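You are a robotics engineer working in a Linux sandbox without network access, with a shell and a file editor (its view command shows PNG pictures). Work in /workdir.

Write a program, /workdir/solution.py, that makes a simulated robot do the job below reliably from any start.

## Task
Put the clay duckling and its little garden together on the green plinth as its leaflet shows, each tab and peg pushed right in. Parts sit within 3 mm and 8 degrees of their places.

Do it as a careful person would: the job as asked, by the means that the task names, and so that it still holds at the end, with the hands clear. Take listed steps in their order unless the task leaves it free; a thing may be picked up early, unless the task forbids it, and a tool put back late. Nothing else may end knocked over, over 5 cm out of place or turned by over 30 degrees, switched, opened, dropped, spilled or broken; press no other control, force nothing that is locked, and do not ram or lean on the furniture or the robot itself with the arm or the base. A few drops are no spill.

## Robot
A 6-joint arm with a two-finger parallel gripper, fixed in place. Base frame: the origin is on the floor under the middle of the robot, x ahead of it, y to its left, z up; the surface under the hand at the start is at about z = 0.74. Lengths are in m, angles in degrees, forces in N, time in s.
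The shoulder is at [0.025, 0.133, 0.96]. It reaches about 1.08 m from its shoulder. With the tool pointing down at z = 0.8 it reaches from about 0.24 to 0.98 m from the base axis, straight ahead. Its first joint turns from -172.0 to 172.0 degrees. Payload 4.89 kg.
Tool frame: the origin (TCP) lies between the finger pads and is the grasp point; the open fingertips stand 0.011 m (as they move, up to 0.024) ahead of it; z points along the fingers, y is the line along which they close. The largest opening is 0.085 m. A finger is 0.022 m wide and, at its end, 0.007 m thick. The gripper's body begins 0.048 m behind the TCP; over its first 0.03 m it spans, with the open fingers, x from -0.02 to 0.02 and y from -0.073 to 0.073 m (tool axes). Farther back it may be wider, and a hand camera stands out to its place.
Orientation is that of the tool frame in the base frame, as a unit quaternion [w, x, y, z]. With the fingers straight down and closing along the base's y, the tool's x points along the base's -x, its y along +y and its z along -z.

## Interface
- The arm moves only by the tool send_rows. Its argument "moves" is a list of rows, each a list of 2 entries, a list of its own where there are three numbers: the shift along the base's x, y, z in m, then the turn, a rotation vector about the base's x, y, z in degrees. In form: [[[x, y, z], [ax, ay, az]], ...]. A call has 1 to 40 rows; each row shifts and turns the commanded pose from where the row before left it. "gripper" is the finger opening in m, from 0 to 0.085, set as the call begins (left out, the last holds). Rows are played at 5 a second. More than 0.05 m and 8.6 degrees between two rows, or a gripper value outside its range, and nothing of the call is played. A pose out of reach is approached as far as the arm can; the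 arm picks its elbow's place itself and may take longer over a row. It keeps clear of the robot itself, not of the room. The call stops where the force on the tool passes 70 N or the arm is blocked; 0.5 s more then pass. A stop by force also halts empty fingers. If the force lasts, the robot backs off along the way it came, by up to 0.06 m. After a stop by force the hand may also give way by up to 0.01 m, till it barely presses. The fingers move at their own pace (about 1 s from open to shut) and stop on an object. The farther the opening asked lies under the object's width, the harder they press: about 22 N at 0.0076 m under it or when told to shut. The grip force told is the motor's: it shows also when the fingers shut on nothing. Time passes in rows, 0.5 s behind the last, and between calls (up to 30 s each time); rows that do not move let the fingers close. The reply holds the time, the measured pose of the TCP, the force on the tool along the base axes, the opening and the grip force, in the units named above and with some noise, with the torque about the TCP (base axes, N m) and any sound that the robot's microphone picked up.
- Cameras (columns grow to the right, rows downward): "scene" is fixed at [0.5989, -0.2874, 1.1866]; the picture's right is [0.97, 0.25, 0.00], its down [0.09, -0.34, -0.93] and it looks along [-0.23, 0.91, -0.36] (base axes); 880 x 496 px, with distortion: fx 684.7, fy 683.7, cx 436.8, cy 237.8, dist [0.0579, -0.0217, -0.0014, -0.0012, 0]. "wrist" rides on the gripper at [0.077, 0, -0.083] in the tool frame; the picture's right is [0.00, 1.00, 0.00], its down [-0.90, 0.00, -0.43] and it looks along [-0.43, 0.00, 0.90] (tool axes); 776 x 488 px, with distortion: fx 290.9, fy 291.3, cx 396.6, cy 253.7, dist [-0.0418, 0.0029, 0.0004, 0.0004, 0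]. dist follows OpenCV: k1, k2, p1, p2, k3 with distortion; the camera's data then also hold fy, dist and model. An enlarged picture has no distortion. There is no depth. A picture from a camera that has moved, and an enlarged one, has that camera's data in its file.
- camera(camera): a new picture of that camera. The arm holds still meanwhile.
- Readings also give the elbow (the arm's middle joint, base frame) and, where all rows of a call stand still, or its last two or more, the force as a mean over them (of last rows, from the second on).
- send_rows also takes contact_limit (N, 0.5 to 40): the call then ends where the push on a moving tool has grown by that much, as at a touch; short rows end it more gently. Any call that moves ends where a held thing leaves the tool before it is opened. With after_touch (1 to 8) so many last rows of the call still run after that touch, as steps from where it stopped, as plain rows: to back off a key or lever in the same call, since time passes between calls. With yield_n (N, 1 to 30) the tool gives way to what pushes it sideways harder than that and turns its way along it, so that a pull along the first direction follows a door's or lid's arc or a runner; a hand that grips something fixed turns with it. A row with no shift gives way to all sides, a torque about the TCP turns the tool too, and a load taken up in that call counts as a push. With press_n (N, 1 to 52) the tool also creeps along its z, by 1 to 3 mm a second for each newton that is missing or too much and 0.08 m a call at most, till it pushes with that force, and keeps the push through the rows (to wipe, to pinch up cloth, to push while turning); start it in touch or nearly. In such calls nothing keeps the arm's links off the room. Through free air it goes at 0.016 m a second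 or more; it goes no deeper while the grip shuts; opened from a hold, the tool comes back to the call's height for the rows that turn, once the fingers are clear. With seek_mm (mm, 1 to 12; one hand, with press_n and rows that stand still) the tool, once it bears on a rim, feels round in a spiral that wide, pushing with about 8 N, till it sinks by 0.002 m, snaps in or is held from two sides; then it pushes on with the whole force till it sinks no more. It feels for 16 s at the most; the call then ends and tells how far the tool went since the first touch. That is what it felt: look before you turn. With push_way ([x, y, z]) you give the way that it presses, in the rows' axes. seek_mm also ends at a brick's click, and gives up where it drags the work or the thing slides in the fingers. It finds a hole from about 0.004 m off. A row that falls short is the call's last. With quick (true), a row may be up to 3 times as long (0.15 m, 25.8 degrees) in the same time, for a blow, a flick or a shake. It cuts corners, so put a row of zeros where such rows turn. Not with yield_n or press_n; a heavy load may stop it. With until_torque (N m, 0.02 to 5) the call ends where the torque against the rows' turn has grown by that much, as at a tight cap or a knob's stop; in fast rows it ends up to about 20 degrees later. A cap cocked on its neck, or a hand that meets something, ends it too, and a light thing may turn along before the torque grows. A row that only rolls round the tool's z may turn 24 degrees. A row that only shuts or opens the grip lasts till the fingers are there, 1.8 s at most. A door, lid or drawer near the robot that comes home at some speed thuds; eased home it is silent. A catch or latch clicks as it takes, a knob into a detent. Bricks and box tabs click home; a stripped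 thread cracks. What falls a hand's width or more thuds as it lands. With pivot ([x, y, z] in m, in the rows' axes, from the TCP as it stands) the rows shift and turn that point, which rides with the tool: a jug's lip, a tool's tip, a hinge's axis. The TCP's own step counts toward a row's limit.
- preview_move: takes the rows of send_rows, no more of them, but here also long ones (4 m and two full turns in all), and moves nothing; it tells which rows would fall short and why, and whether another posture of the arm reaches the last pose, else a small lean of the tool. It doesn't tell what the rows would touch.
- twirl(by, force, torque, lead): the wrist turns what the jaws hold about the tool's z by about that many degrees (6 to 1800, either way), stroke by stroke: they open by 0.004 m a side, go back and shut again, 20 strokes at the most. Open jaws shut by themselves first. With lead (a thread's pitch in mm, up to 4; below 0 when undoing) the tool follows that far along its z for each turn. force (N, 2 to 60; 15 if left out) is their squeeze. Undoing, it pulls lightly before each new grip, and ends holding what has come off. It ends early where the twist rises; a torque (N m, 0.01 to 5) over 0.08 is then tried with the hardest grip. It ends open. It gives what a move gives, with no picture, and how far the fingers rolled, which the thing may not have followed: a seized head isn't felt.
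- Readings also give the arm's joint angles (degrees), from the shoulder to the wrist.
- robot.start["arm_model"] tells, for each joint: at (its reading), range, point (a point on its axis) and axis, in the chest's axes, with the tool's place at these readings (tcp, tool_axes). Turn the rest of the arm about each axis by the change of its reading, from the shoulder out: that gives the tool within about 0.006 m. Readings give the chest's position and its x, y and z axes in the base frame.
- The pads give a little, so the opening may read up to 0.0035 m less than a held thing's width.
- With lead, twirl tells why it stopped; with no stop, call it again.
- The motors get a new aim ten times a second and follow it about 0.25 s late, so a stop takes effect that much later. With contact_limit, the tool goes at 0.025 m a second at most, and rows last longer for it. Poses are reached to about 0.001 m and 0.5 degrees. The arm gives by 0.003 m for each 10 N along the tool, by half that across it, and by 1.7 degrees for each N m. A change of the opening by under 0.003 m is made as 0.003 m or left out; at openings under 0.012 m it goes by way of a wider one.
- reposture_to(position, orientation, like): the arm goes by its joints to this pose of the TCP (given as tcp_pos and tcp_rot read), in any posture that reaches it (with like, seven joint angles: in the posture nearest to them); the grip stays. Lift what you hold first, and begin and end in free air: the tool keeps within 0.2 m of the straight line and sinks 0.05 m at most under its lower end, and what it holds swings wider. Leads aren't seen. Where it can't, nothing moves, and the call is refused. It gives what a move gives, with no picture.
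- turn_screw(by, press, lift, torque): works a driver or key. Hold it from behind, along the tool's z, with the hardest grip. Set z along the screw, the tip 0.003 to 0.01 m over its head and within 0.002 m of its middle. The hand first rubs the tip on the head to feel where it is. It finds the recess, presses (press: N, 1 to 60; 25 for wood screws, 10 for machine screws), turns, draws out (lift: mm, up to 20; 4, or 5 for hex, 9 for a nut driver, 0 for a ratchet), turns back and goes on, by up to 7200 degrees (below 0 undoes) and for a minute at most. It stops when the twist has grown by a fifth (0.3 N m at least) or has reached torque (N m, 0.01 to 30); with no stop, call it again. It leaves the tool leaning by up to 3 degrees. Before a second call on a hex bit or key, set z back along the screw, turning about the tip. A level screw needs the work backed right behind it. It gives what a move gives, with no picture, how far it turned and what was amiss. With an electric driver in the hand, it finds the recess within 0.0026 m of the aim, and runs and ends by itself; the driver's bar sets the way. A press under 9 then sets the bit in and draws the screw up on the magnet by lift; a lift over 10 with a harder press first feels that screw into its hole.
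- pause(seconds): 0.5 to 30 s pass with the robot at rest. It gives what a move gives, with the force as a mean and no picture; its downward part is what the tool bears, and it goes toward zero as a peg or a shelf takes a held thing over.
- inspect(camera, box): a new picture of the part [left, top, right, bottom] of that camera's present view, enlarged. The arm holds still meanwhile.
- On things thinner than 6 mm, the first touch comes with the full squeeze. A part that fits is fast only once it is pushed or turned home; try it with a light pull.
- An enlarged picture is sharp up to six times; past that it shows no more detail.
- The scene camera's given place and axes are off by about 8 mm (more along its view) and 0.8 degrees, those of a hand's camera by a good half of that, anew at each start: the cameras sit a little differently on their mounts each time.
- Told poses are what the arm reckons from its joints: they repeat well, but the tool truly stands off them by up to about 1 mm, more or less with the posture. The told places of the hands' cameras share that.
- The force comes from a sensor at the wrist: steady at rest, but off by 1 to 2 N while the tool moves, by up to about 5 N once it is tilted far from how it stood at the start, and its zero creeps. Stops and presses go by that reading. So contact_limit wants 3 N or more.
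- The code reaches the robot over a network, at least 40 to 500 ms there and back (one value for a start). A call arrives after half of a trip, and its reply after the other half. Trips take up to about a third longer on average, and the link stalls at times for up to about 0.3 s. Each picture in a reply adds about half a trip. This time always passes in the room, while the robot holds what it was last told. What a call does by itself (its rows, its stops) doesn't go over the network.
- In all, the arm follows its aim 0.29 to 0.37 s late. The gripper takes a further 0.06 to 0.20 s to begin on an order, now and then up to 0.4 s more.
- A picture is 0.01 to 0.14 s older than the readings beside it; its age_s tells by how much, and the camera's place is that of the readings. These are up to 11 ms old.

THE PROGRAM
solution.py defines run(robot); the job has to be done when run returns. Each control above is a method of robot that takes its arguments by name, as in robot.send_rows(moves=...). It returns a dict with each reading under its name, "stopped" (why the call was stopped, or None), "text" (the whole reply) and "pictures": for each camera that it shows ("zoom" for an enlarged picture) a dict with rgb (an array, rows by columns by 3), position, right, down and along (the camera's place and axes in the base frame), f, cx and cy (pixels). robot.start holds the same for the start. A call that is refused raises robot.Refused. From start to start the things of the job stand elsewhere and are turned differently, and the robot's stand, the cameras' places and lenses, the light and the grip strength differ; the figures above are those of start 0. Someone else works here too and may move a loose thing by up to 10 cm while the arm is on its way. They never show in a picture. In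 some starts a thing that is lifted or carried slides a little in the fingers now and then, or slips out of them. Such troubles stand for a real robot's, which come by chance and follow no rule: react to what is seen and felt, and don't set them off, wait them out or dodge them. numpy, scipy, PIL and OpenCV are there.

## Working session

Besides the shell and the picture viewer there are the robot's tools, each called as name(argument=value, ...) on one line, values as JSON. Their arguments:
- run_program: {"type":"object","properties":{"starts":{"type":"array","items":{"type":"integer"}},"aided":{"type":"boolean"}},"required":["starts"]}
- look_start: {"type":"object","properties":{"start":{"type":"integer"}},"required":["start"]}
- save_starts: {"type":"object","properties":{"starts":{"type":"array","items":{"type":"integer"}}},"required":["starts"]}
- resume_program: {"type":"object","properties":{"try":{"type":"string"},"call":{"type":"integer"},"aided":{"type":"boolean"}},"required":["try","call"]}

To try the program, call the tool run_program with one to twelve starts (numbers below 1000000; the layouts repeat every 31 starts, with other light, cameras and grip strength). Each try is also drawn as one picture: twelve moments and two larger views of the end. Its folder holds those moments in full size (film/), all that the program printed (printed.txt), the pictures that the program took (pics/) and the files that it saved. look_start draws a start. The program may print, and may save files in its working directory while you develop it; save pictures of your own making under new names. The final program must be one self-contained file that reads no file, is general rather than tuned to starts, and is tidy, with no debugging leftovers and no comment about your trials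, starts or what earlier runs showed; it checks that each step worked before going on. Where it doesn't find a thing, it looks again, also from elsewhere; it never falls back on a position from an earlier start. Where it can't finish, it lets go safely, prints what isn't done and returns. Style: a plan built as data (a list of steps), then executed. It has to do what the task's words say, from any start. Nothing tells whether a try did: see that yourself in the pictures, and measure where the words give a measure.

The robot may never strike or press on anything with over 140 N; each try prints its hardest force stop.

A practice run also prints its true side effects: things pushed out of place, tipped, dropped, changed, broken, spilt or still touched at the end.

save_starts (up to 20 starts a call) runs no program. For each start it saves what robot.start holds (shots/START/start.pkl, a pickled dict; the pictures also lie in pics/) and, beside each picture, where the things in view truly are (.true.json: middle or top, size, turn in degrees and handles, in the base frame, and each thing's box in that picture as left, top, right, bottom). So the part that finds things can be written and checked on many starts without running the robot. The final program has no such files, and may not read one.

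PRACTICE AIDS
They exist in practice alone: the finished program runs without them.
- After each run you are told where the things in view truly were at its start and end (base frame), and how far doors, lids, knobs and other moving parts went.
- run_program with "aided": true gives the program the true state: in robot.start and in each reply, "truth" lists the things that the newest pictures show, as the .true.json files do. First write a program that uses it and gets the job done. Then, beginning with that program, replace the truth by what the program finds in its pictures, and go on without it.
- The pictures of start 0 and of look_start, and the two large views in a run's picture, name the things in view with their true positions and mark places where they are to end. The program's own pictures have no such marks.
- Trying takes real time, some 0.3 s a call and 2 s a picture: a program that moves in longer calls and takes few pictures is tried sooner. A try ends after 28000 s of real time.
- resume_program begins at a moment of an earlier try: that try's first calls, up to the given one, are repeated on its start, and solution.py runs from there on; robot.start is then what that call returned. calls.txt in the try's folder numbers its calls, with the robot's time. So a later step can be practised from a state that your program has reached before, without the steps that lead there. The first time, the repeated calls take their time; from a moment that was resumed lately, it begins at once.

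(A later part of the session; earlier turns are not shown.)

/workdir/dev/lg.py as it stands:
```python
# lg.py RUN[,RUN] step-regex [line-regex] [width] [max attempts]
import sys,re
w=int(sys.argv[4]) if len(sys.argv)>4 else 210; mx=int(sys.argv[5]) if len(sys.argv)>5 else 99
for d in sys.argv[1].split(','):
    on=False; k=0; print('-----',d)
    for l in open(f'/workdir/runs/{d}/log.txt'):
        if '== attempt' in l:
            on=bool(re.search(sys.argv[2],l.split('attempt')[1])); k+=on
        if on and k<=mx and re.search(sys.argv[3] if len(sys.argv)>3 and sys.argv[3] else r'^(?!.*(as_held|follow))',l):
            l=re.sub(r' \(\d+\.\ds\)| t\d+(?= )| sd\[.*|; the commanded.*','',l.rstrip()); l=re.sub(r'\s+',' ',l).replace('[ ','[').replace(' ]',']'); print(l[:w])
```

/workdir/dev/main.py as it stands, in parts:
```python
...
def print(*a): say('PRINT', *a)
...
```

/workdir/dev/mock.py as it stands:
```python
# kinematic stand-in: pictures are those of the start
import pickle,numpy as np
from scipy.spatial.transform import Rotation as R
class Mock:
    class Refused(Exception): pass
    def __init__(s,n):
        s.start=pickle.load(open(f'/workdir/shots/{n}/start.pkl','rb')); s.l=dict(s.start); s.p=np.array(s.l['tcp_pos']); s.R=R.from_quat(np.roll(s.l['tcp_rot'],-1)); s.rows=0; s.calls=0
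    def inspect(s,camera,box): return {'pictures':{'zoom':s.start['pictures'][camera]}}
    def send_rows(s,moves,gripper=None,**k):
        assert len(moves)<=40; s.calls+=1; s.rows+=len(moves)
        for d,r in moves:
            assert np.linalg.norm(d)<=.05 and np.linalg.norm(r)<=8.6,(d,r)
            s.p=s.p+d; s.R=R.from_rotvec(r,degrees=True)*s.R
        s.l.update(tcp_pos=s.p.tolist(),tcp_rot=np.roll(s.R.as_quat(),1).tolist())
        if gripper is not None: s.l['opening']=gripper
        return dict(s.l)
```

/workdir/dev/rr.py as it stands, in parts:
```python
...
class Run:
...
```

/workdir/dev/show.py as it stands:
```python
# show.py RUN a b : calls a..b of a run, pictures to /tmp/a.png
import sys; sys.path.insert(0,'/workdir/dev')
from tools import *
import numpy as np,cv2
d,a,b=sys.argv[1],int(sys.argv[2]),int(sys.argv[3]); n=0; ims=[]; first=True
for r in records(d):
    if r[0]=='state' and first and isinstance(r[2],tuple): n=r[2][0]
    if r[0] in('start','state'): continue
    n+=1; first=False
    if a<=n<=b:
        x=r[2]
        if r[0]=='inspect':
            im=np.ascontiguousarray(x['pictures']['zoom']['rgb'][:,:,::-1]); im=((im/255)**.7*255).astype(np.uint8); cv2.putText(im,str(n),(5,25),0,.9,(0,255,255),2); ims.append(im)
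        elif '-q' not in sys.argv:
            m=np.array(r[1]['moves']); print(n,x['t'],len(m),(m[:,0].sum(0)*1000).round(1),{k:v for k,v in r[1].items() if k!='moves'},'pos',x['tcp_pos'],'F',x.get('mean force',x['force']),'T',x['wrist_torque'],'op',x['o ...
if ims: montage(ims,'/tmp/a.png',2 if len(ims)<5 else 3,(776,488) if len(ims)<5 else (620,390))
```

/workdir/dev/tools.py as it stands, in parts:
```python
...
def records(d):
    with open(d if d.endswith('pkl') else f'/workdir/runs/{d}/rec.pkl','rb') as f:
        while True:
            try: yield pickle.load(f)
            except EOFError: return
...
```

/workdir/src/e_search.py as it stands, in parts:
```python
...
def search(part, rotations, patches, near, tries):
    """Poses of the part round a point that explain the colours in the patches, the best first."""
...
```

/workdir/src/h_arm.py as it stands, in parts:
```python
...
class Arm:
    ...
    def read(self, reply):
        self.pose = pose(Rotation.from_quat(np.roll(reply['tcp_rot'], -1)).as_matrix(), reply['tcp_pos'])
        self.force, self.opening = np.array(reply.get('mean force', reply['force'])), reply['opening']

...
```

```bash
cd /workdir; for s in 4 5 7 9 12 15 0 8 11 35 36 38; do echo "== $s"; grep -E "PRINT|Traceback" runs/018_start$s/log.txt | cut -c1-150 | sed 's/^PRINT //' | uniq -c | tr '\n' ';'; echo; done; grep -n -B14 -A6 "was stopped" runs/018_start12/log.txt | cut -c1-330
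```

```text
== 4
      1 right wing: the fingers missed the wing;      4 left wing: the fingers missed the wing;      1 The duckling and its garden are built.;
== 5
      1 left wing: the fingers missed the wing;      1 left wing: the arm was stopped (stopped in row 5: the held thing left the tool);      1 left wing: the fingers missed the wing;      1 beak: the fingers met something beside the beak;      1 beak: the fingers missed the beak;      1 bobble: the bobble is not where it was;      1 bobble: no bobble is to be seen;      1 The duckling and its garden are built.;
== 7
      1 body: no body is to be seen;      1 right wing: the fingers missed the wing;      1 left wing: the wing has turned in the fingers;      1 The duckling and its garden are built.;
== 9
      1 egg: the arm was stopped (stopped in row 3: the held thing left the tool);      1 egg: the plinth is not where it was;      2 egg: no egg is to be seen;      1 beak: the arm was stopped (stopped in row 4: the held thing left the tool);      2 bobble: the bobble cannot be set in as it is held;      1 The duckling and its garden are built.;
== 12
      1 right wing: the arm was stopped (stopped in row 3: the force on the tool passed its limit at 70 N (the readings are from after the stop));      1 right wing: the arm was stopped (stopped in row 3: the held thing left the tool);      4 left wing: the fingers missed the wing;      1 The duckling and its garden are built.;
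== 15
      1 right foot: the arm was stopped (stopped in row 3: the held thing left the tool);      1 right foot: the fingers missed the foot;      1 The duckling and its garden are built.;
== 0
      1 body: the body does not go right in;      1 left wing: the fingers missed the wing;      1 The duckling and its garden are built.;
== 8
      2 left wing: the fingers missed the wing;      1 collar: the collar is not where it was;      1 collar: no collar is to be seen;      1 The duckling and its garden are built.;
== 11
      1 right wing: the arm was stopped (stopped in row 3: the held thing left the tool);      1 left wing: the arm was stopped (stopped in row 3: the held thing left the tool);      1 The duckling and its garden are built.;
== 35
      1 tulip: the plinth is not where it was;      2 right wing: the fingers missed the wing;      3 left wing: the fingers missed the wing;      1 The duckling and its garden are built.;
== 36
      1 left wing: no wing is to be seen;      3 left wing: the fingers missed the wing;      1 The duckling and its garden are built.;
== 38
      1 right wing: the fingers missed the wing;      1 left wing: the wing has turned in the fingers;      1 The duckling and its garden are built.;
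158-#361 t750 as_held (0.0s) cost 0.0
159-#364 t753 follow (0.1s) True plinth s0.81 t0.1 y117.0 [e[ 1.2 -1.   0.5] t0 y117.0] d[ 0.07 -0.13  0.03] r[-0. -0.  0.]
160-#364 t753 see_hold (0.4s) True tail s0.70 t54.6 y-62.5 [e[ 1.5 -0.8  1.1] t55 y-63.0] d[ 0.18 -0.47  0.41] r[ 0.32  0.07 -0.  ]
161-#364 t753 compare (0.1s) tail s0.68 t54.7 y-62.6 [e[ 1.5 -0.8  1. ] t55 y-63.0] | body s0.69 t0.7 y117.4 [e[ 1.7 -0.3  0.7] t0 y118.0] err 19.3 0.2 0.2
162-#364 t753 as_held (0.0s) cost 0.0
163-#372 t765 feel (0.0s) gone 9.7/9.5: 1.4:0.1/0.1 2.2:-0.1/0.3 3.9:0.1/0.3 5.2:0.2/0.3 6.6:0.1/0.2 7.8:0.4/0.3 9.7:0.3/0.2
164-#379 t774 feel (0.0s) gone 7.1/10.4: 1.3:0.2/0.3 2.1:0.4/0.2 3.8:0.3/0.4 5.0:0.3/0.3 6.6:0.2/0.4 7.0:1.3/0.7 7.1:4.9/0.5
165-#383 t778 follow (0.1s) True plinth s0.85 t0.1 y117.0 [e[ 1.1 -0.9  0.4] t0 y117.0] d[-0.11  0.12 -0.04] r[-0.   -0.    0.01]
166-#383 t778 compare (0.1s) tail s0.72 t58.6 y-62.2 [e[ 1.1 -0.6  0.8] t59 y-63.0] | body s0.67 t0.7 y116.9 [e[ 1.5 -0.1  0.7] t0 y117.0] err -0.3 0.8 4.1
167-#383 t778 == attempt right wing
168-#387 t787 find (4.6s) wing s0.80 t83.3 y-60.8 r16 [e[1.5 0.  0.7] t83 y-61.0]
169-#387 t787 grasp_for (7.6s) wing cost 12.2 w22.6 lean 18>15 goal z0.791 t61 y[-1.  0.  0.]
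170-#392 t810 feel (0.0s) gone 0.3/2.5: 0.3:1.7/0.3
171-#394 t813 take (0.2s) opening 22.1
172:PRINT right wing: the arm was stopped (stopped in row 3: the force on the tool passed its limit at 70 N (the readings are from after the stop))
173-#395 t814 == attempt right wing
174:PRINT right wing: the arm was stopped (stopped in row 3: the held thing left the tool)
175-#396 t815 == attempt right wing
176-#409 t838 survey (21.4s) plinth s0.85 t0.0 y117.0 [e[0.7 0.1 0.3] t0 y117.0]; head s0.56 t1.0 y144.1 [e[ 1.2 -0.   1.3] t0 y-34.0]; wing s0.69 t101.5 y-61.7 r5 [e[ 0.7 -0.2  1.9] t102 y-62.0]; wing s0.66 t103.0 y-116.9 r5 [e[0.8 0.6 2.7] t103 y63.0]; hat s0.66 t0.9 y-32.0 [e[ 0.  -0.2 -0.2] t0 y58.0]; collar s0.62 t0.3 y118.
177-#413 t866 find (4.6s) wing s0.71 t101.4 y-62.2 r5 [e[ 0.8 -0.6  1.4] t102 y-62.0]
178-#413 t866 grasp_for (8.8s) wing cost 12.1 w22.4 lean 30>11 goal z0.791 t61 y[ 0.99 -0.06  0.11]
179-#418 t894 feel (0.0s) gone 0.0/2.5: 0.0:2.0/0.3
180-#420 t897 take (0.2s) opening 20.8
```

```bash
cd /workdir && cat dev/rr.py | head -60; cat dev/harness.py | head -70; sed -n 390,398p runs/018_start12/calls.txt | cut -c1-400
```

```text
# offline access to a recorded run: R=Run('012_start0'); w=R.at(n) builder with the state of the last checkpoint <= n, arm as at call n; R.view(w,n)
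import sys,time,json; sys.path.insert(0,'/workdir/dev')
from tools import *
import mock
g=loadall(); globals().update(g); np.set_printoptions(precision=2,suppress=True,linewidth=200)
_m=open('/workdir/dev/main.py').read(); exec(_m[_m.index('_P = '):_m.index('def vs_truth')])
class Run:
    def __init__(s,d,pics=True):
        s.calls={}; s.states=[]; n=0; first=True
        for r in records(d):
            if r[0]=='start': s.start=r[2]; continue
            if r[0]=='state':
                s.states.append((r[2][0],r[1],r[2][1]))
                if first: n=r[2][0]
                continue
            n+=1; first=False
            if not pics: r[2].pop('pictures',None)
            s.calls[n]=r
    def at(s,n):
        m=mock.Mock(0); m.start=s.start; w=Builder(m); undump(w,([x for x in s.states if x[0]<=n] or s.states[:1])[-1][2]); s.arm(w,n); return w
    def arm(s,w,n):
        k=[k for k in s.calls if k<=n and 'tcp_pos' in s.calls[k][2]]
        if k: w.arm.read(s.calls[max(k)][2]); w.arm.aim=w.arm.pose
    def view(s,w,n):
        s.arm(w,n); cam=s.calls[n][1]['camera']; keep=w.robot.__dict__.get('inspect'); w.robot.inspect=lambda **k:s.calls[n][2]
        return w.picture(cam)
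    def truth(s,n): return s.calls[n][2].get('truth')


# ================================================================ development harness (not part of the final program)
import pickle as _pk, builtins as _b, traceback as _tb, time as _time
_log = open('log.txt', 'w', buffering=1)
def say(*a): _b.print(*a, file=_log)
np.set_printoptions(precision=2, suppress=True, linewidth=200)
class Rec:
    def __init__(s, robot):
        s.r, s.f, s.n, s.t, s.truth = robot, open('rec.pkl', 'wb'), 0, 0, robot.start.get('truth')
        s.wall = {}
        s.start, s.Refused = robot.start, robot.Refused
        s.put('start', {}, dict(robot.start))
    def put(s, *x): _pk.dump(x, s.f); s.f.flush()
    def __getattr__(s, name):
        def call(**k):
            t0 = _time.time(); r = getattr(s.r, name)(**k); s.wall[name] = s.wall.get(name, 0) + _time.time() - t0; s.n += 1; s.t = r.get('t', s.t); s.truth = r.get('truth', s.truth); s.put(name, k, dict(r)); return r
        return call
def state(w):
    d = lambda t: None if t is None else (t.part.name, t.pose, t.score)
    return dict(mat=d(w.mat), leaflet=d(w.leaflet), plinth=d(w.plinth), held=d(w.held), blocks=[d(t) for t in w.blocks], built=[d(t) for t in w.built],
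                loose=[d(t) for t in w.loose], mounts=dict(w.mounts), gains=copy.deepcopy(w.gains), tool=w.arm.pose, opening=w.arm.opening)
390 807.2 s send_rows
391 808.6 s send_rows
392 809.9 s send_rows
393 811.3 s send_rows
394 812.7 s send_rows
395 813.7 s send_rows
396 814.7 s send_rows
397 816.1 s send_rows
398 820.2 s send_rows
```

```bash
cd /workdir && cat > /tmp/c.py <<'E'
import sys; sys.path.insert(0,'/workdir/dev')
from rr import *
R=Run(sys.argv[1],False)
for n in range(int(sys.argv[2]),int(sys.argv[3])+1):
    name,k,r=R.calls[n]
    if name!='send_rows': print(n,name); continue
    m=np.array(k['moves']); print(n,len(m),m.sum(0)[0]*1000,m.sum(0)[1],{a:b for a,b in k.items() if a!='moves'},'pos',np.array(r['tcp_pos'])*1000,'F',r['force'],'T',r['wrist_torque'],'op',r['opening'],r['finger_force'],r['stopped'], r.get('sound'))
    if r['stopped']: print(r['text'])
E
python3 /tmp/c.py 018_start12 388 398; python3 dev/show.py 018_start12 385 391 -q; python3 dev/show.py 018_start12 385 413 | tail -3
```

```text
388 20 [-81.42  56.25 -34.66] [ -7.84 -43.56  96.46] {'gripper': np.float64(0.027100000000000003)} pos [550.7 663.9 802.7] F [-0.7, -0.7, -0.1] T [0.1, -0.1, 0.04] op 0.0273 0.1 None None
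389 inspect
390 11 [  8.08  -5.97 -31.89] [-0.05  0.02  0.04] {'contact_limit': 4} pos [559.  657.8 771.6] F [-0.5, -0.1, -0.6] T [0.01, -0.11, 0.01] op 0.0273 0.1 None None
391 3 [ 0.27 -0.24 -1.67] [-0.05  0.02  0.04] {} pos [559.1 657.8 769.6] F [-0.4, -0.5, -1.0] T [0.05, -0.1, 0.02] op 0.0273 0.1 None None
392 3 [ 0.   -0.01 -0.77] [0. 0. 0.] {} pos [559.1 657.8 769.3] F [0.0, -0.4, 1.2] T [0.05, -0.08, 0.01] op 0.0273 0.1 None None
393 3 [0.   0.   0.51] [0. 0. 0.] {} pos [559.1 657.3 769.3] F [-0.1, -0.8, -0.3] T [0.1, -0.05, 0.01] op 0.0273 0.1 None None
394 1 [0 0 0] [0 0 0] {'gripper': 0.011600000000000003} pos [558.9 657.5 769.5] F [-0.5, -0.3, 0.0] T [0.07, -0.06, 0.01] op 0.0221 35.8 None None
395 7 [ 0.  0. 30.] [0. 0. 0.] {} pos [559.7 658.3 777. ] F [-1.6, -2.0, 5.5] T [-0.06, -0.07, -0.02] op 0.0127 15.7 stopped in row 3: the force on the tool passed its limit at 70 N (the readings are from after the stop); the commanded pose is now the measured one None
t: 813.7
tcp_pos: [0.5597, 0.6583, 0.777]
tcp_rot: [0.101, -0.257, 0.953, -0.121]
force: [-1.6, -2.0, 5.5]
wrist_torque: [-0.06, -0.07, -0.02]
opening: 0.0127
finger_force: 15.7
joint angles: [48.7, 59.3, 0.0, 57.1, 118.3, 108.1, 18.3]
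elbow: [0.2961, 0.2789, 1.1771]
joints allow a turn about the tool's z of: [150.0, -190.0]
chest position: [0.0, -0.0, 0.96]
chest axes: [[1.0, 0.0, 0.0002], [0.0, 1.0, 0.0002], [-0.0002, -0.0002, 1.0]]
stops so far: 1, the hardest at 70 N
stopped in row 3: the force on the tool passed its limit at 70 N (the readings are from after the stop); the commanded pose is now the measured one
396 8 [-9.12  5.55 25.69] [0.05 0.33 0.06] {} pos [556.2 659.9 782.5] F [-0.7, -0.7, -1.4] T [0.07, -0.15, 0.01] op 0.0117 0.1 stopped in row 3: the held thing left the tool; the commanded pose is now the measured one None
t: 814.7
tcp_pos: [0.5562, 0.6599, 0.7825]
tcp_rot: [0.1, -0.257, 0.953, -0.122]
force: [-0.7, -0.7, -1.4]
wrist_torque: [0.07, -0.15, 0.01]
opening: 0.0117
finger_force: 0.1
joint angles: [49.0, 58.8, 0.0, 57.1, 117.8, 108.1, 18.5]
elbow: [0.293, 0.2789, 1.1799]
joints allow a turn about the tool's z of: [150.0, -190.0]
chest position: [0.0001, 0.0002, 0.96]
chest axes: [[1.0, 0.0, 0.0], [0.0, 1.0, 0.0], [0.0, 0.0, 1.0]]
stops so far: 1, the hardest at 70 N
stopped in row 3: the held thing left the tool; the commanded pose is now the measured one
397 3 [0. 0. 0.] [0. 0. 0.] {} pos [556.1 659.9 782.4] F [-0.4, -0.5, -1.3] T [0.05, -0.12, 0.01] op 0.0117 0.0 None None
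398 16 [  18.41 -300.58  216.56] [  8.44  27.41 -26.57] {'gripper': 0.085} pos [574.7 359.3 999. ] F [-0.8, -1.0, -0.5] T [0.12, -0.08, -0.02] op 0.0853 0.1 None None
408 837.7 11 [ 149.  -170.5   -0.8] {'gripper': 0.085} pos [0.389, 0.499, 0.9994] F [-1.32, -1.87, -0.79] T [0.18, -0.21, -0.08] op 0.0853 0.0  
410 861.6 12 [ 173.3   65.8 -167.1] {'gripper': 0.085} pos [0.5621, 0.5654, 0.8332] F [-1.81, -1.85, -1.03] T [0.29, -0.24, -0.18] op 0.0853 0.1  
412 866.0 16 [20.  94.  36.7] {'gripper': 0.085} pos [0.5814, 0.6591, 0.8696] F [-0.61, -0.81, -1.0] T [0.05, -0.04, -0.01] op 0.0853 0.1  
```

```bash
cd /workdir && cat > /tmp/e.py <<'E'
import sys; sys.path.insert(0,'/workdir/dev')
from rr import *
R=Run(sys.argv[1],False)
n=max(R.calls)
for x in R.calls[n][2]['truth']: print({k:v for k,v in x.items() if k!='box'})
E
python3 /tmp/e.py 018_start9 | cut -c1-420; ls runs/018_start9 | head -20; ls runs/018_start9/film
```

```text
{'name': 'green plinth', 'centre': [0.454, 0.565, 0.802], 'size': [0.154, 0.116, 0.123], 'yaw': -44.0, 'tilt': 0, 'foot_top_z': [0.74, 0.863]}
{'name': 'duckling foot', 'centre': [0.447, 0.532, 0.762], 'size': [0.023, 0.026, 0.024], 'yaw': -28.0, 'tilt': 3, 'foot_top_z': [0.75, 0.775]}
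{'name': 'duckling foot', 'centre': [0.421, 0.557, 0.762], 'size': [0.023, 0.026, 0.024], 'yaw': -60.0, 'tilt': 3, 'foot_top_z': [0.75, 0.775]}
{'name': 'clay toadstool', 'centre': [0.393, 0.582, 0.773], 'size': [0.027, 0.027, 0.045], 'yaw': -128.0, 'tilt': 0, 'foot_top_z': [0.75, 0.795]}
{'name': 'clay tulip', 'centre': [0.525, 0.554, 0.778], 'size': [0.018, 0.018, 0.056], 'yaw': -96.0, 'tilt': 0, 'foot_top_z': [0.75, 0.806]}
{'name': 'egg ornament', 'centre': [0.473, 0.504, 0.77], 'size': [0.022, 0.022, 0.04], 'yaw': 160.0, 'tilt': 0, 'foot_top_z': [0.75, 0.79]}
{'name': 'duckling body', 'centre': [0.461, 0.572, 0.785], 'size': [0.053, 0.053, 0.046], 'yaw': -45.0, 'tilt': 0, 'foot_top_z': [0.762, 0.808]}
{'name': 'duckling wing', 'centre': [0.438, 0.594, 0.801], 'size': [0.023, 0.013, 0.046], 'yaw': -135.0, 'tilt': 64, 'foot_top_z': [0.786, 0.817]}
{'name': 'duckling wing', 'centre': [0.483, 0.549, 0.801], 'size': [0.023, 0.013, 0.046], 'yaw': 45.0, 'tilt': 64, 'foot_top_z': [0.786, 0.817]}
{'name': 'duckling tail', 'centre': [0.48, 0.591, 0.802], 'size': [0.015, 0.015, 0.039], 'yaw': 135.0, 'tilt': 59, 'foot_top_z': [0.786, 0.819]}
{'name': 'bow collar', 'centre': [0.459, 0.57, 0.813], 'size': [0.038, 0.043, 0.01], 'yaw': -45.0, 'tilt': 0, 'foot_top_z': [0.808, 0.818]}
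{'name': 'duckling head', 'centre': [0.461, 0.572, 0.836], 'size': [0.043, 0.041, 0.036], 'yaw': -40.0, 'tilt': 0, 'foot_top_z': [0.818, 0.854]}
{'name': 'duckling beak', 'centre': [0.445, 0.552, 0.836], 'size': [0.019, 0.012, 0.031], 'yaw': -38.0, 'tilt': 76, 'foot_top_z': [0.826, 0.845]}
{'name': 'duckling hat', 'centre': [0.461, 0.572, 0.865], 'size': [0.044, 0.044, 0.023], 'yaw': -42.0, 'tilt': 0, 'foot_top_z': [0.854, 0.877]}
{'name': 'hat bobble', 'centre': [0.461, 0.572, 0.88], 'size': [0.017, 0.017, 0.024], 'yaw': 168.0, 'tilt': 1, 'foot_top_z': [0.868, 0.892]}
{'name': 'carousel bunny', 'centre': [0.623, 0.237, 0.786], 'size': [0.037, 0.019, 0.073], 'yaw': -45.0, 'tilt': 0, 'foot_top_z': [0.749, 0.822]}
calls.txt
film
film.png
log.txt
pics
printed.txt
rec.pkl
solution.py
00_0s.png
01_63s.png
02_144s.png
03_246s.png
04_345s.png
05_515s.png
06_757s.png
07_1065s.png
08_1393s.png
09_1712s.png
10_2033s.png
11_2307s.png
```

View /workdir/runs/018_start9/film.png

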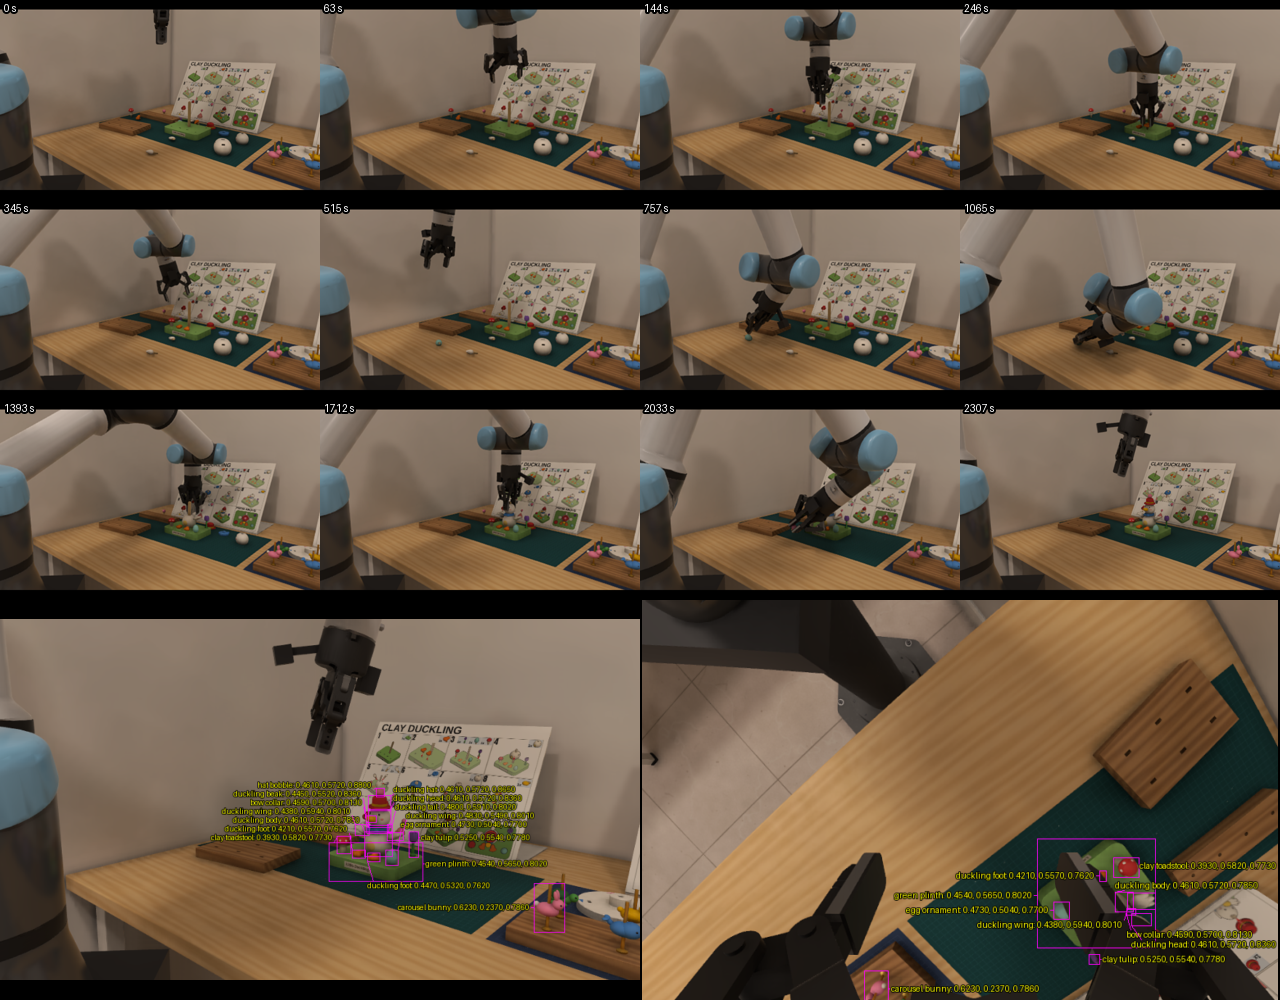

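```bash
cd /workdir && cat > /tmp/fin.py <<'E'
import sys,glob,re; sys.path.insert(0,'/workdir/dev')
from tools import *
import numpy as np
def wrap(a,p): return (a+p/2)%p-p/2
for d in sys.argv[1:]:
    last={}
    for r in records(d):
        if r[0] not in('state',) and isinstance(r[2],dict) and r[2].get('truth'):
            t=r[2]['truth']
            if len([x for x in t if 'duckling' in x['name']])>=9: last=t
    pl=[x for x in last if 'plinth' in x['name']][0]['yaw']
    out=[]
    for x in last:
        n=x['name'].split()[-1]
        if n in('body','collar','head','hat'): out.append(f"{n} {wrap(x['yaw']-pl,180):.0f}/{x['tilt']}")
        if n in('wing','tail','beak'):
            y=wrap(x['yaw']-pl,90); t=x['tilt']-{'wing':60,'tail':55,'beak':71.5}[n]
            out.append(f"{n} {y:.0f}/{t:.0f}={np.hypot(y,t):.1f}")
        if n=='foot': out.append(f"f {abs(wrap(x['yaw']-pl,360))-16:.0f}/{x['tilt']}")
        if n in('toadstool','tulip','ornament','bobble'): out.append(f"{n[:3]} {x['tilt']}")
    print(d,' '.join(out))
E
python3 /tmp/fin.py $(cd runs; ls -d 018_* 017_start{1,2,3,6,9,10,12,13,14}); python3 dev/lg.py 018_start9 'head|beak' 'compare|feel|PRINT' 260
```

```text
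017_start1 f 0/2 f 0/1 toa 0 tul 0 orn 0 body -4/0 wing -1/4=4.1 wing -3/4=5.0 tail -4/4=5.7 collar 0/0 head 0/0 beak 0/4=4.5 hat 0/0 bob 2
017_start10 f 0/3 f -1/3 toa 0 tul 0 orn 0 body 0/0 wing 0/4=4.0 wing 0/4=4.0 tail 0/4=4.0 collar 0/0 head 0/0 beak -1/4=4.6 hat 1/0 bob 2
017_start12 f 0/3 f 0/3 toa 0 tul 0 orn 0 body 0/0 wing 0/4=4.0 wing 0/4=4.0 tail 0/4=4.0 collar 0/0 head 0/0 beak 0/4=4.5 hat -1/0 bob 86
017_start13 f -3/1 f 0/3 toa 0 tul 0 orn 0 body -1/0 wing -1/4=4.1 wing 2/4=4.5 tail -1/4=4.1 collar 0/0 head 0/0 beak 0/4=4.5 hat 0/0 bob 2
017_start14 f 1/3 f 0/3 toa 0 tul 0 orn 0 body 1/0 wing 1/4=4.1 wing 0/4=4.0 tail 1/4=4.1 collar 0/0 head 0/0 beak -1/4=4.6 hat 0/0 bob 3
017_start2 f 0/1 f 0/3 toa 0 tul 0 orn 0 body -2/0 wing -2/4=4.5 wing -3/4=5.0 tail -2/4=4.5 collar 0/0 head 0/0 beak 0/4=4.5 hat -1/0 bob 2
017_start3 f 0/3 f 0/1 toa 0 tul 0 orn 0 body -1/0 wing -1/4=4.1 wing -1/4=4.1 tail -1/4=4.1 collar 0/0 head 0/0 beak -1/4=4.6 hat 0/0 bob 2
017_start6 f 0/3 f 0/3 toa 0 tul 0 orn 0 body 2/0 wing 2/4=4.5 wing 0/5=5.0 tail 2/4=4.5 collar 0/0 head 1/0 beak 1/4=4.6 hat 3/0 bob 3
017_start9 f 0/3 f 0/3 toa 0 tul 0 orn 0 body -1/0 wing -1/4=4.1 wing -1/4=4.1 tail -1/4=4.1 collar -1/0 head -1/0 beak 0/4=4.5 hat 0/0 bob 99
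018_start0 f -1/2 f 0/2 toa 0 tul 0 orn 0 body 0/0 wing 0/4=4.0 wing -1/4=4.1 tail 0/4=4.0 collar 0/0 head 0/0 beak -2/4=4.9 hat 0/0 bob 2
018_start11 f 0/1 f -1/2 toa 0 tul 0 orn 0 body -3/0 wing -4/4=5.7 wing -1/4=4.1 tail -2/4=4.5 collar 0/0 head 0/0 beak 0/4=4.5 hat -1/0 bob 2
018_start12 f -1/3 f 0/3 toa 0 tul 0 orn 0 body 0/0 wing -3/4=5.0 wing 0/4=4.0 tail 0/4=4.0 collar 0/0 head 0/0 beak 0/4=4.5 hat 0/0 bob 3
018_start15 f -1/3 f 0/2 toa 0 tul 0 orn 0 body 0/0 wing -1/4=4.1 wing 0/4=4.0 tail 0/4=4.0 collar 0/0 head 0/0 beak 0/4=4.5 hat 0/0 bob 1
018_start35 f 1/1 f 0/3 toa 0 tul 0 orn 0 body 1/0 wing 1/4=4.1 wing -1/4=4.1 tail 1/4=4.1 collar 0/0 head 0/0 beak 1/4=4.6 hat 0/0 bob 2
018_start36 f 0/1 f 0/1 toa 0 tul 0 orn 0 body 0/0 wing 0/4=4.0 wing 0/4=4.0 tail 0/4=4.0 collar 0/0 head 0/0 beak 0/4=4.5 hat 0/0 bob 2
018_start38 f 0/3 f 0/3 toa 0 tul 0 orn 0 body -1/0 wing -1/4=4.1 wing -1/4=4.1 tail -1/4=4.1 collar -1/0 head -1/0 beak -1/4=4.6 hat 3/0 bob 3
018_start4 f -1/2 f -1/1 toa 0 tul 0 orn 0 body 1/0 wing 1/4=4.1 wing 1/4=4.1 tail 1/4=4.1 collar 0/0 head 0/0 beak 0/4=4.5 hat 0/0 bob 2
018_start5 f -1/2 f 0/2 toa 0 tul 0 orn 0 body 1/0 wing -1/4=4.1 wing 1/4=4.1 tail 1/4=4.1 collar 0/0 head 0/0 beak 1/4=4.6 hat -1/0 bob 2
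018_start7 f 0/3 f 0/3 toa 0 tul 0 orn 0 body -3/0 wing -3/4=5.0 wing -4/4=5.7 tail -3/4=5.0 collar 0/0 head 0/0 beak -1/4=4.6 hat -1/0 bob 2
018_start8 f 1/3 f 0/3 toa 0 tul 0 orn 0 body 0/0 wing 1/4=4.1 wing 0/4=4.0 tail 0/4=4.0 collar 0/0 head 0/0 beak 0/4=4.5 hat 0/0 bob 2
018_start9 f 0/3 f 0/3 toa 0 tul 0 orn 0 body -1/0 wing -1/4=4.1 wing -1/4=4.1 tail -1/4=4.1 collar -1/0 head 4/0 beak 6/4=7.5 hat 2/0 bob 1
----- 018_start9
#707 compare head s0.76 t0.2 y-44.3 [e[-1.8 -0.5 0.7] y-45.0] | plinth s0.90 t0.1 y-44.0 [e[-2.3 -1.7 0.3] y-44.0] err 66.9 1.5 0.3
#710 compare head s0.76 t0.2 y-44.4 [e[-1.9 0.2 -0.] y-45.0] | plinth s0.88 t0.1 y-44.0 [e[-2.4 -1.6 0.2] y-44.0] err 50.3 0.7 0.4
#717 feel gone 9.4/9.5: 1.0:-0.5/0.2 3.3:-0.0/0.1 4.3:0.1/0.1 6.2:-0.5/0.0 7.6:-0.5/0.2 9.4:0.1/0.4
#723 feel gone 4.3/8.3: 1.0:0.5/0.3 3.3:0.1/0.1 4.1:0.2/0.4 4.3:2.5/0.4 4.3:7.2/1.0
#727 compare head s0.64 t0.1 y-43.6 [e[-1.6 -0.8 0.5] y-44.0] | plinth s0.83 t0.1 y-44.0 [e[-2.3 -1.3 0.2] y-44.0] err -0.2 0.4 0.5
PRINT beak: the arm was stopped (stopped in row 4: the held thing left the tool)
#763 feel gone 3.1/3.8: 1.2:0.5/0.5 1.2:0.5/0.5 2.2:0.2/0.6 2.8:0.7/0.8 3.1:1.9/0.5
#773 compare beak s0.59 t71.4 y137.5 [e[-1.5 -1. 0.3] y-43.0] | head s0.55 t0.1 y-43.1 [e[-1.6 -1.3 0.4] y-44.0] err 36.5 2.1 1.0
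#776 compare beak s0.59 t71.7 y137.3 [e[-1.8 -1.1 0.2] y-44.0] | head s0.52 t0.1 y-42.8 [e[-1.8 -1.2 0.3] y-44.0] err 17.4 0.3 1.0
#785 feel gone 9.6/9.5: 0.8:-0.1/0.2 2.3:-0.1/0.6 3.5:0.2/0.3 5.3:0.7/0.5 6.7:0.7/0.7 6.7:0.5/0.6 8.2:-0.4/0.4 9.6:0.0/0.1
#789 feel gone 4.1/7.3: 1.4:-0.2/0.3 3.6:0.1/0.7 4.1:1.9/0.6 4.1:4.2/1.6
#793 compare beak s0.59 t76.1 y141.9 [e[-2.1 -0.3 0.5] y-38.0] | head s0.45 t0.1 y-40.7 [e[-2.3 -1. 0.6] y-40.0] err 0.2 1.0 5.3
```

```bash
cd /workdir && python3 dev/lg.py 018_start0 'body' '' 230 | head -40; python3 dev/lg.py 018_start35 'tulip' 'follow|PRINT|find|grasp_for|stroke' 200 | head -50
```

```text
----- 018_start0
#246 == attempt body
#250 find body s0.72 t0.2 y-87.8 [e[1.4 -0.5 -0.1] y-88.0]
#250 grasp_for body cost 0.4 w53.4 lean 30>30 goal z0.762 y[-0.99 -0.13 -0.]
#255 take opening 54.5
#257 see_hold True body s0.59 t0.5 y-88.1 [e[1.1 -0.8 1.] y-88.0] d[0.47 -0.14 -0.69] r[0.14 0.41 -0.22]
#263 see_hold True body s0.64 t1.6 y-44.2 [e[1.1 -0.3 0.9] y-44.0] d[0.64 0.39 0.09] r[-1.27 -0.04 0.76]
#263 compare body s0.56 t2.6 y-44.2 [e[1.1 -0.4 0.9] y-44.0] | plinth s0.88 t0.2 y-44.3 [e[0.5 -0.2 -0.4] y-44.0] err 122.7 1.2 2.6
#266 see_hold True body s0.62 t1.6 y-44.3 [e[1. -0.2 0.4] y-44.0] d[0.03 -0.83 -0.04] r[1.31 0.13 -0.9]
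#266 compare body s0.56 t0.5 y-44.4 [e[0.9 -0.4 0.4] y-44.0] | plinth s0.86 t0.2 y-44.3 [e[0.4 -0.4 -0.3] y-44.0] err 106.1 0.8 0.4
#273 feel gone 9.9/9.5: 1.4:0.2/0.1 3.7:0.1/0.3 4.7:0.1/0.1 6.3:0.7/0.5 7.3:0.5/0.1 9.9:0.1/0.4
#288 feel gone 11.9/82.0: 0.8:0.7/2.0 2.2:3.0/0.1 2.6:3.9/0.3 4.0:5.2/0.1 4.3:5.4/0.3 5.6:5.6/0.2 7.0:5.8/0.4 7.3:5.7/0.4 9.4:4.3/0.6 10.0:5.3/0.5 10.3:5.9/0.4 11.1:6.8/0.4 11.5:6.0/0.4 11.9:7.1/0.5
PRINT body: the body does not go right in
#288 == attempt body
#290 see_hold True body s0.66 t1.4 y-44.3 [e[0.2 -0.1 0.6] y-44.0] d[-0.35 -0.13 -0.22] r[0.91 -0.49 -0.58]
#296 feel gone 1.2/4.8: 0.0:0.1/0.3 1.1:0.3/0.5 1.1:0.4/0.6 1.2:3.6/1.3
#298 lay_down body s0.66 t0.5 y-149.9 [e[-0.3 0. 1.2] y-149.0]
#302 find body s0.70 t0.1 y-149.8 [e[1.3 -0.4 0.5] y-149.0]
#302 grasp_for body cost 0.4 w53.4 lean 30>30 goal z0.762 y[0.13 -0.99 0.]
#307 take opening 54.5
#309 see_hold True body s0.70 t0.5 y-148.7 [e[1.5 -0.1 -0.2] y-149.0] d[-0.07 -1.4 0.52] r[0.48 0.22 -0.42]
#315 see_hold True body s0.70 t0.9 y-44.6 [e[0.9 -0.1 -0.9] y-44.0] d[0.75 0.28 1.04] r[0.24 0.47 0.31]
#315 compare body s0.67 t0.8 y-44.4 [e[0.9 -0.2 -0.6] y-44.0] | plinth s0.86 t0.2 y-44.3 [e[0.6 -0.1 -0.7] y-44.0] err 123.5 1.2 0.7
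#318 see_hold True body s0.69 t0.3 y-44.5 [e[1. -0.5 0.1] y-44.0] d[-0.13 0.04 0.3] r[-0.13 -0.01 0.11]
#318 compare body s0.67 t0.4 y-44.4 [e[1.1 -0.5 0.3] y-44.0] | plinth s0.85 t0.2 y-44.3 [e[0.6 -0.1 -0.6] y-44.0] err 106.4 0.5 0.2
#326 feel gone 9.9/9.5: 1.3:-0.0/0.4 2.4:-0.2/0.2 4.9:-0.3/0.2 6.1:0.3/0.9 7.2:-0.2/0.2 8.4:0.2/0.1 9.9:0.4/0.3
#332 feel gone 4.9/8.8: 1.4:-0.1/0.2 2.6:0.1/0.4 4.7:0.9/0.3 4.8:3.3/0.5 4.9:7.5/1.8
#336 compare body s0.60 t0.9 y-44.3 [e[1. 0.1 0.1] y-44.0] | plinth s0.79 t0.2 y-44.3 [e[0.3 -0.5 -0.5] y-44.0] err 0.1 0.5 0.8
----- 018_start35
#186 find tulip s0.76 t86.6 y129.3 [e[1.3 2.3 0.6] y108.0]
#186 grasp_for tulip cost 4.5 w22.4 lean 52>55 goal z0.750 y[0.68 -0.04 0.73]
#198 follow True plinth s0.51 t0.1 y-45.0 [e[-0.5 1. -0.5] y-45.0] d[-0.3 0.37 0.25] r[0. -0. 0.05]
#201 follow False plinth s0.38 t0.1 y-45.0 [e[-0.5 1. -0.5] y-45.0] d[0. 0. 0.] r[0. -0. 0.]
PRINT tulip: the plinth is not where it was
#229 find tulip s0.70 t86.6 y-149.6 [e[-1.5 2.9 0.5] y104.0]
#229 grasp_for tulip cost 2.0 w18.6 lean 23>64 goal z0.751 y[-1. 0. 0.]
#243 follow True plinth s0.84 t0.0 y-45.1 [e[-0.3 0.8 -0.4] y-45.0] d[0.26 -0.64 -0.49] r[0. 0.01 -0.05]
#246 follow True plinth s0.84 t0.0 y-45.0 [e[-0.6 0.5 -0.3] y-45.0] d[-0.27 -0.38 0.1] r[0. 0.01 0.08]
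#249 follow True plinth s0.85 t0.0 y-45.0 [e[-0.4 0.5 -0.3] y-45.0] d[0.19 0.09 -0.03] r[0. 0.01 -0.02]
#268 follow True plinth s0.87 t0.1 y-44.9 [e[-0.4 0.5 -0.4] y-45.0] d[0.05 -0.1 -0.11] r[0. 0.01 0.08]
```

```bash
cd /workdir && python3 dev/lg.py 018_start9 'egg|bobble' 'follow.*False|PRINT|find|grasp_for|stroke|see_hold|lay_down|as_held' 200 | head -90; grep "== attempt" runs/018_start38/log.txt | cut -d' ' -f2,5- | tr '\n' ';'
```

```text
----- 018_start9
#201 find egg s0.84 t103.6 y77.5 [e[-1.8 -0.7 1.1] y-116.0]
#201 grasp_for egg cost 10.8 w39.0 lean 0>0 goal z0.756 y[0.22 0.23 0.95]
#208 see_hold True egg s0.87 t103.9 y76.6 [e[-2.8 -0.7 0.9] y-115.0] d[0.32 -0.82 -0.22] r[0.35 -0.63 0.83]
#208 as_held cost 4.8
PRINT egg: the arm was stopped (stopped in row 3: the held thing left the tool)
#230 find egg s0.80 t103.8 y-165.1 [e[-0.8 -1.6 1.3] y1.0]
#230 grasp_for egg cost 4.0 w22.0 lean 53>51 goal z0.751 y[1. 0. 0.]
#239 see_hold True egg s0.67 t102.5 y-165.4 [e[-1.1 -0.5 -0.2] y1.0] d[-0.53 0.16 0.42] r[-0.52 -1.08 -0.24]
#239 as_held cost 0.6
#245 see_hold True egg s0.71 t0.8 y-179.8 [e[-2. 0.4 0.6] y45.0] d[-0.55 -0.09 -0.76] r[0.66 0.77 0.31]
#245 as_held cost 0.6
#248 follow False plinth s0.47 t0.1 y-43.9 [e[-2.1 -0.1 -0.8] y-44.0] d[0. 0. 0.] r[-0. 0. 0.]
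PRINT egg: the plinth is not where it was
#262 see_hold True egg s0.71 t64.0 y-120.6 [e[-2. -1. 0.1] y82.0] d[-0.75 0.62 0.61] r[-0.41 -1.89 0.]
#262 as_held cost 2.1
#270 lay_down egg s0.71 t0.1 y29.9
PRINT egg: no egg is to be seen
#290 find egg s0.80 t104.4 y53.6 [e[-1.1 -1. 0.9] y-162.0]
#290 grasp_for egg cost 5.3 w22.0 lean 38>67 goal z0.740 y[-1. 0. 0.]
#304 see_hold True egg s0.66 t101.7 y54.1 [e[-2.2 -0.9 0.5] y-162.0] d[0.17 -0.21 1.02] r[0.02 2.11 -0.23]
#304 as_held cost 2.5
#312 lay_down egg s0.66 t0.1 y-45.1
PRINT egg: no egg is to be seen
#332 find egg s0.78 t103.3 y156.7 [e[-1.6 -0.8 0.9] y147.0]
#332 grasp_for egg cost 6.1 w21.8 lean 60>44 goal z0.740 y[0.99 -0.03 -0.14]
#339 see_hold True egg s0.66 t102.2 y155.3 [e[-0.5 -0.9 0.5] y146.0] d[-1.13 1.66 0.06] r[-0.68 -0.81 1.91]
#339 as_held cost 2.0
#351 lay_down egg s0.66 t0.2 y30.2
#359 find egg s0.76 t179.8 y122.5 [e[-0.9 -0.9 0.2] y2.0]
#359 grasp_for egg cost 15.8 w22.0 lean 15>61 goal z0.757 y[1. 0. 0.]
#366 see_hold True egg s0.64 t176.6 y122.6 [e[-0.9 -1.2 -0.] y3.0] d[-0.78 -2.35 0.17] r[-3.35 0.81 0.88]
#366 as_held cost 9.5
#376 lay_down egg s0.64 t103.8 y45.0 [e[-0.9 -1.4 0.4] y-111.0]
#380 find egg s0.79 t104.0 y44.2 [e[-1.4 -2.3 1.4] y-111.0]
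#380 grasp_for egg cost 6.6 w22.0 lean 45>59 goal z0.751 y[1. 0. 0.]
#392 see_hold True egg s0.47 t103.8 y44.1 [e[-1. -1.5 1.] y-108.0] d[-0.16 -1.22 0.16] r[0.21 0.01 -0.36]
#392 as_held cost 0.7
#398 see_hold True egg s0.71 t0.5 y45.6 [e[-1.9 -1.3 0.] y159.0] d[1.18 -0.24 -0.63] r[-0.05 0.2 0.63]
#398 as_held cost 0.9
#401 see_hold True egg s0.69 t0.2 y46.4 [e[-1.8 -1.3 0.4] y159.0] d[0.2 0.27 0.25] r[0.73 0.29 -0.75]
#401 as_held cost 0.9
#840 find bobble s0.80 t62.7 y146.3 [e[-3.5 -4.6 1.2] y-150.0]
#840 grasp_for bobble cost 2.3 w17.1 lean 8>70 goal z0.870 y[1. 0. 0.]
#847 see_hold True bobble s0.69 t63.2 y145.9 [e[-4. -3.5 1.8] y-150.0] d[0.03 -0.21 0.04] r[0.66 0.5 0.35]
#847 as_held cost 1.0
#853 see_hold True bobble s0.38 t1.7 y-119.7 [e[1.1 -2.2 -1.4] y-76.0] d[-0.53 0.45 -0.3] r[0.89 1.71 -0.81]
#853 as_held None
PRINT bobble: the bobble cannot be set in as it is held
#855 see_hold True bobble s0.67 t67.8 y-24.7 [e[-3.2 -2.9 1.4] y-76.0] d[-0.65 -0.03 0.37] r[-0.73 0.41 -0.37]
#855 as_held cost 3.6
#867 lay_down bobble s0.67 t0.2 y45.0 [e[-9.9 -19.6 2.] y-68.0]
#875 find bobble s0.59 t62.9 y173.6 [e[0.4 -3.8 -2.2] y-68.0]
#875 grasp_for bobble cost 1.4 w17.1 lean 60>3 goal z0.871 y[1. 0. 0.]
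#882 see_hold True bobble s0.48 t61.6 y178.9 [e[0.2 -0.7 -2.4] y-55.0] d[1.16 0.77 1.59] r[-2.14 -1.53 -13.91]
#882 as_held cost 0.0
#888 see_hold True bobble s0.45 t2.5 y77.3 [e[-0.3 -3.5 -1.6] y-129.0] d[-0.79 -1. -0.43] r[-2.73 0.27 -1.11]
#888 as_held None
PRINT bobble: the bobble cannot be set in as it is held
#890 see_hold True bobble s0.71 t78.3 y22.9 [e[-2.1 -0.8 1.3] y-129.0] d[-0.4 0.38 -0.13] r[-0.67 0.31 2.32]
#890 as_held cost 8.3
#905 lay_down bobble s0.71 t62.7 y-149.8 [e[-1.1 2.1 5.8] y133.0]
#913 find bobble s0.62 t62.8 y-164.4 [e[-1.9 -0.7 0.2] y133.0]
#913 grasp_for bobble cost 3.9 w17.1 lean 38>100 goal z0.870 y[-1. 0. 0.]
#924 see_hold True bobble s0.68 t61.5 y-166.6 [e[-2. -1.4 -0.8] y134.0] d[-0.73 -0.81 0.9] r[-0.29 1.29 2.31]
#924 as_held cost 1.9
#930 see_hold True bobble s0.67 t1.6 y-118.8 [e[-1.3 -1. -0.4] y166.0] d[1.39 -0.08 0.73] r[0.24 1.62 -0.34]
#930 as_held cost 1.9
#933 see_hold True bobble s0.57 t0.7 y-118.6 [e[-1.2 -0.3 -0.1] y166.0] d[0.09 0.07 0.57] r[0.35 0.76 -0.02]
#933 as_held cost 1.9
t0 left foot;t191 left foot;t272 right foot;t354 right foot;t446 toadstool;t526 tulip;t616 egg;t726 egg;t806 body;t895 tail;t982 right wing;t1063 right wing;t1181 right wing;t1251 right wing;t1322 right wing;t1395 right wing;t1466 right wing;t1506 right wing;t1587 right wing;t1673 left wing;t1721 left wing;t1826 left wing;t1910 collar;t2000 head;t2090 beak;t2171 hat;t2338 bobble;t2433 review;t2459 end;
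```

```bash
cd /workdir && python3 dev/lg.py 018_start9 'bobble' 'compare' 200 | head -20; python3 - <<'E'
import glob,re
for f in sorted(glob.glob('/workdir/runs/01[5-8]_start*/log.txt')):
    L=open(f).read().split('\n')
    for i,l in enumerate(L):
        m=re.search(r'lay_down \(.*?\) (egg|toadstool|bobble|tulip) s\S+ t(\S+)',l)
        if m:
            nx=next((x for x in L[i:] if ' find ' in x or 'PRINT' in x),'')
            print(f.split('/')[-2],m.group(1),m.group(2),'->',nx[:90])
E
python3 dev/show.py 018_start35 196 201 -q
```

```text
----- 018_start9
#853 compare bobble s0.41 t68.1 y-25.6 [e[-2.5 -3.3 1.] y-76.0] | hat s0.87 t0.2 y136.1 [e[-1.6 -0.8 1.] y-43.0] err 31.5 4.8 68.0
#888 compare bobble s0.45 t77.7 y24.8 [e[-2.2 -0.7 1.2] y-129.0] | hat s0.75 t0.1 y135.9 [e[-1.1 -1.6 0.9] y-43.0] err 32.8 2.9 77.8
#930 compare bobble s0.65 t2.2 y-119.0 [e[-1.2 -1.1 -0.3] y166.0] | hat s0.88 t0.1 y135.9 [e[-1.3 -1.1 0.3] y-43.0] err 30.9 1.1 2.2
#933 compare bobble s0.56 t1.0 y-118.5 [e[-1.2 -0.3 -0.2] y166.0] | hat s0.89 t0.1 y135.8 [e[-1.4 -1. 0.3] y-43.0] err 12.0 0.7 1.0
#947 compare bobble s0.79 t125.6 y-87.1 [e[-3.7 -2.1 5.8] y168.0] | hat s0.84 t0.1 y135.7 [e[-1.9 -0.8 0.3] y-42.0] err 4.0 2.2 125.6
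#955 compare bobble s0.84 t0.8 y-118.9 [e[-1.4 -0.9 1.] y168.0] | hat s0.56 t0.2 y135.5 [e[-1.9 -1.2 1.4] y-42.0] err -1.9 0.6 0.8
016_start0 tulip 85.6 -> #178 t392 find (1.0s) tulip s0.74 t85.9 y46.0 [e[ 1.9 -2.3  0.8] t86 y46.0]
016_start11 tulip 86.6 -> #202 t450 find (1.0s) tulip s0.74 t86.3 y-150.1 [e[-1.8  2.   1.1] t86 y-153.0]
016_start8 egg 0.1 -> #303 t731 find (1.2s) egg s0.82 t0.7 y173.3 [e[-0.5 -0.9 -0.1] t0 y-149.0]
017_start12 tulip 85.5 -> #224 t476 find (1.0s) tulip s0.70 t86.2 y-149.6 [e[0.4 1.2 0.8] t86 y-149.0]
017_start12 bobble 62.6 -> #763 t1522 find (1.1s) bobble s0.78 t62.8 y82.0 [e[-0.1 -1.4 -0.3] t62 y34.0]
017_start12 bobble 0.1 -> #796 t1617 find (1.2s) bobble s0.66 t62.6 y-81.5 [e[ 4.3  3.7 -0.4] t61 y160.0]
017_start3 tulip 87.0 -> #221 t486 find (0.8s) tulip s0.75 t86.9 y-146.5 [e[-0.3  0.7  0.7] t86 y-148.0]
017_start7 egg 103.7 -> #266 t589 find (0.9s) egg s0.81 t104.1 y38.5 [e[ 0.7 -0.4  1. ] t104 y95.0]
017_start9 tulip 86.6 -> #180 t372 find (0.9s) tulip s0.73 t87.3 y-150.1 [e[-1.7 -0.6  1.2] t86 y-151.0]
017_start9 egg 104.0 -> #253 t551 find (0.8s) egg s0.81 t104.1 y-150.4 [e[-2.3 -1.7  1.1] t104 y16.0]
017_start9 bobble 62.5 -> #760 t1522 find (2.2s) bobble s0.69 t62.7 y-52.5 [e[0.2 2.6 0.6] t61 y6.0]
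018_start0 tulip 86.3 -> #176 t413 find (1.6s) tulip s0.75 t85.9 y46.0 [e[ 1.9 -2.5  0.6] t86 y46.0]
018_start12 tulip 85.7 -> #221 t507 find (1.7s) tulip s0.69 t86.2 y-150.0 [e[0.6 1.6 1.3] t86 y-149.0]
018_start35 tulip 86.8 -> #229 t529 find (1.8s) tulip s0.70 t86.6 y-149.6 [e[-1.5  2.9  0.5] t86 y104.0]
018_start38 egg 104.1 -> #279 t734 find (1.8s) egg s0.80 t103.7 y18.3 [e[ 0.1 -0.8  0.4] t104 y116.0]
018_start7 egg 103.9 -> #267 t617 find (1.9s) egg s0.78 t104.0 y45.6 [e[ 0.6 -0.4  1. ] t104 y102.0]
018_start9 egg 0.1 -> PRINT egg: no egg is to be seen
018_start9 egg 0.1 -> PRINT egg: no egg is to be seen
018_start9 egg 0.2 -> #359 t978 find (3.6s) egg s0.76 t179.8 y122.5 [e[-0.9 -0.9  0.2] t180 y2.0]
018_start9 egg 103.8 -> #380 t1079 find (1.6s) egg s0.79 t104.0 y44.2 [e[-1.4 -2.3  1.4] t104 y-111.0]
018_start9 bobble 0.2 -> #875 t2070 find (3.4s) bobble s0.59 t62.9 y173.6 [e[ 0.4 -3.8 -2.2] t121 y-68.0]
018_start9 bobble 62.7 -> #913 t2179 find (3.3s) bobble s0.62 t62.8 y-164.4 [e[-1.9 -0.7  0.2] t61 y133.0]
```

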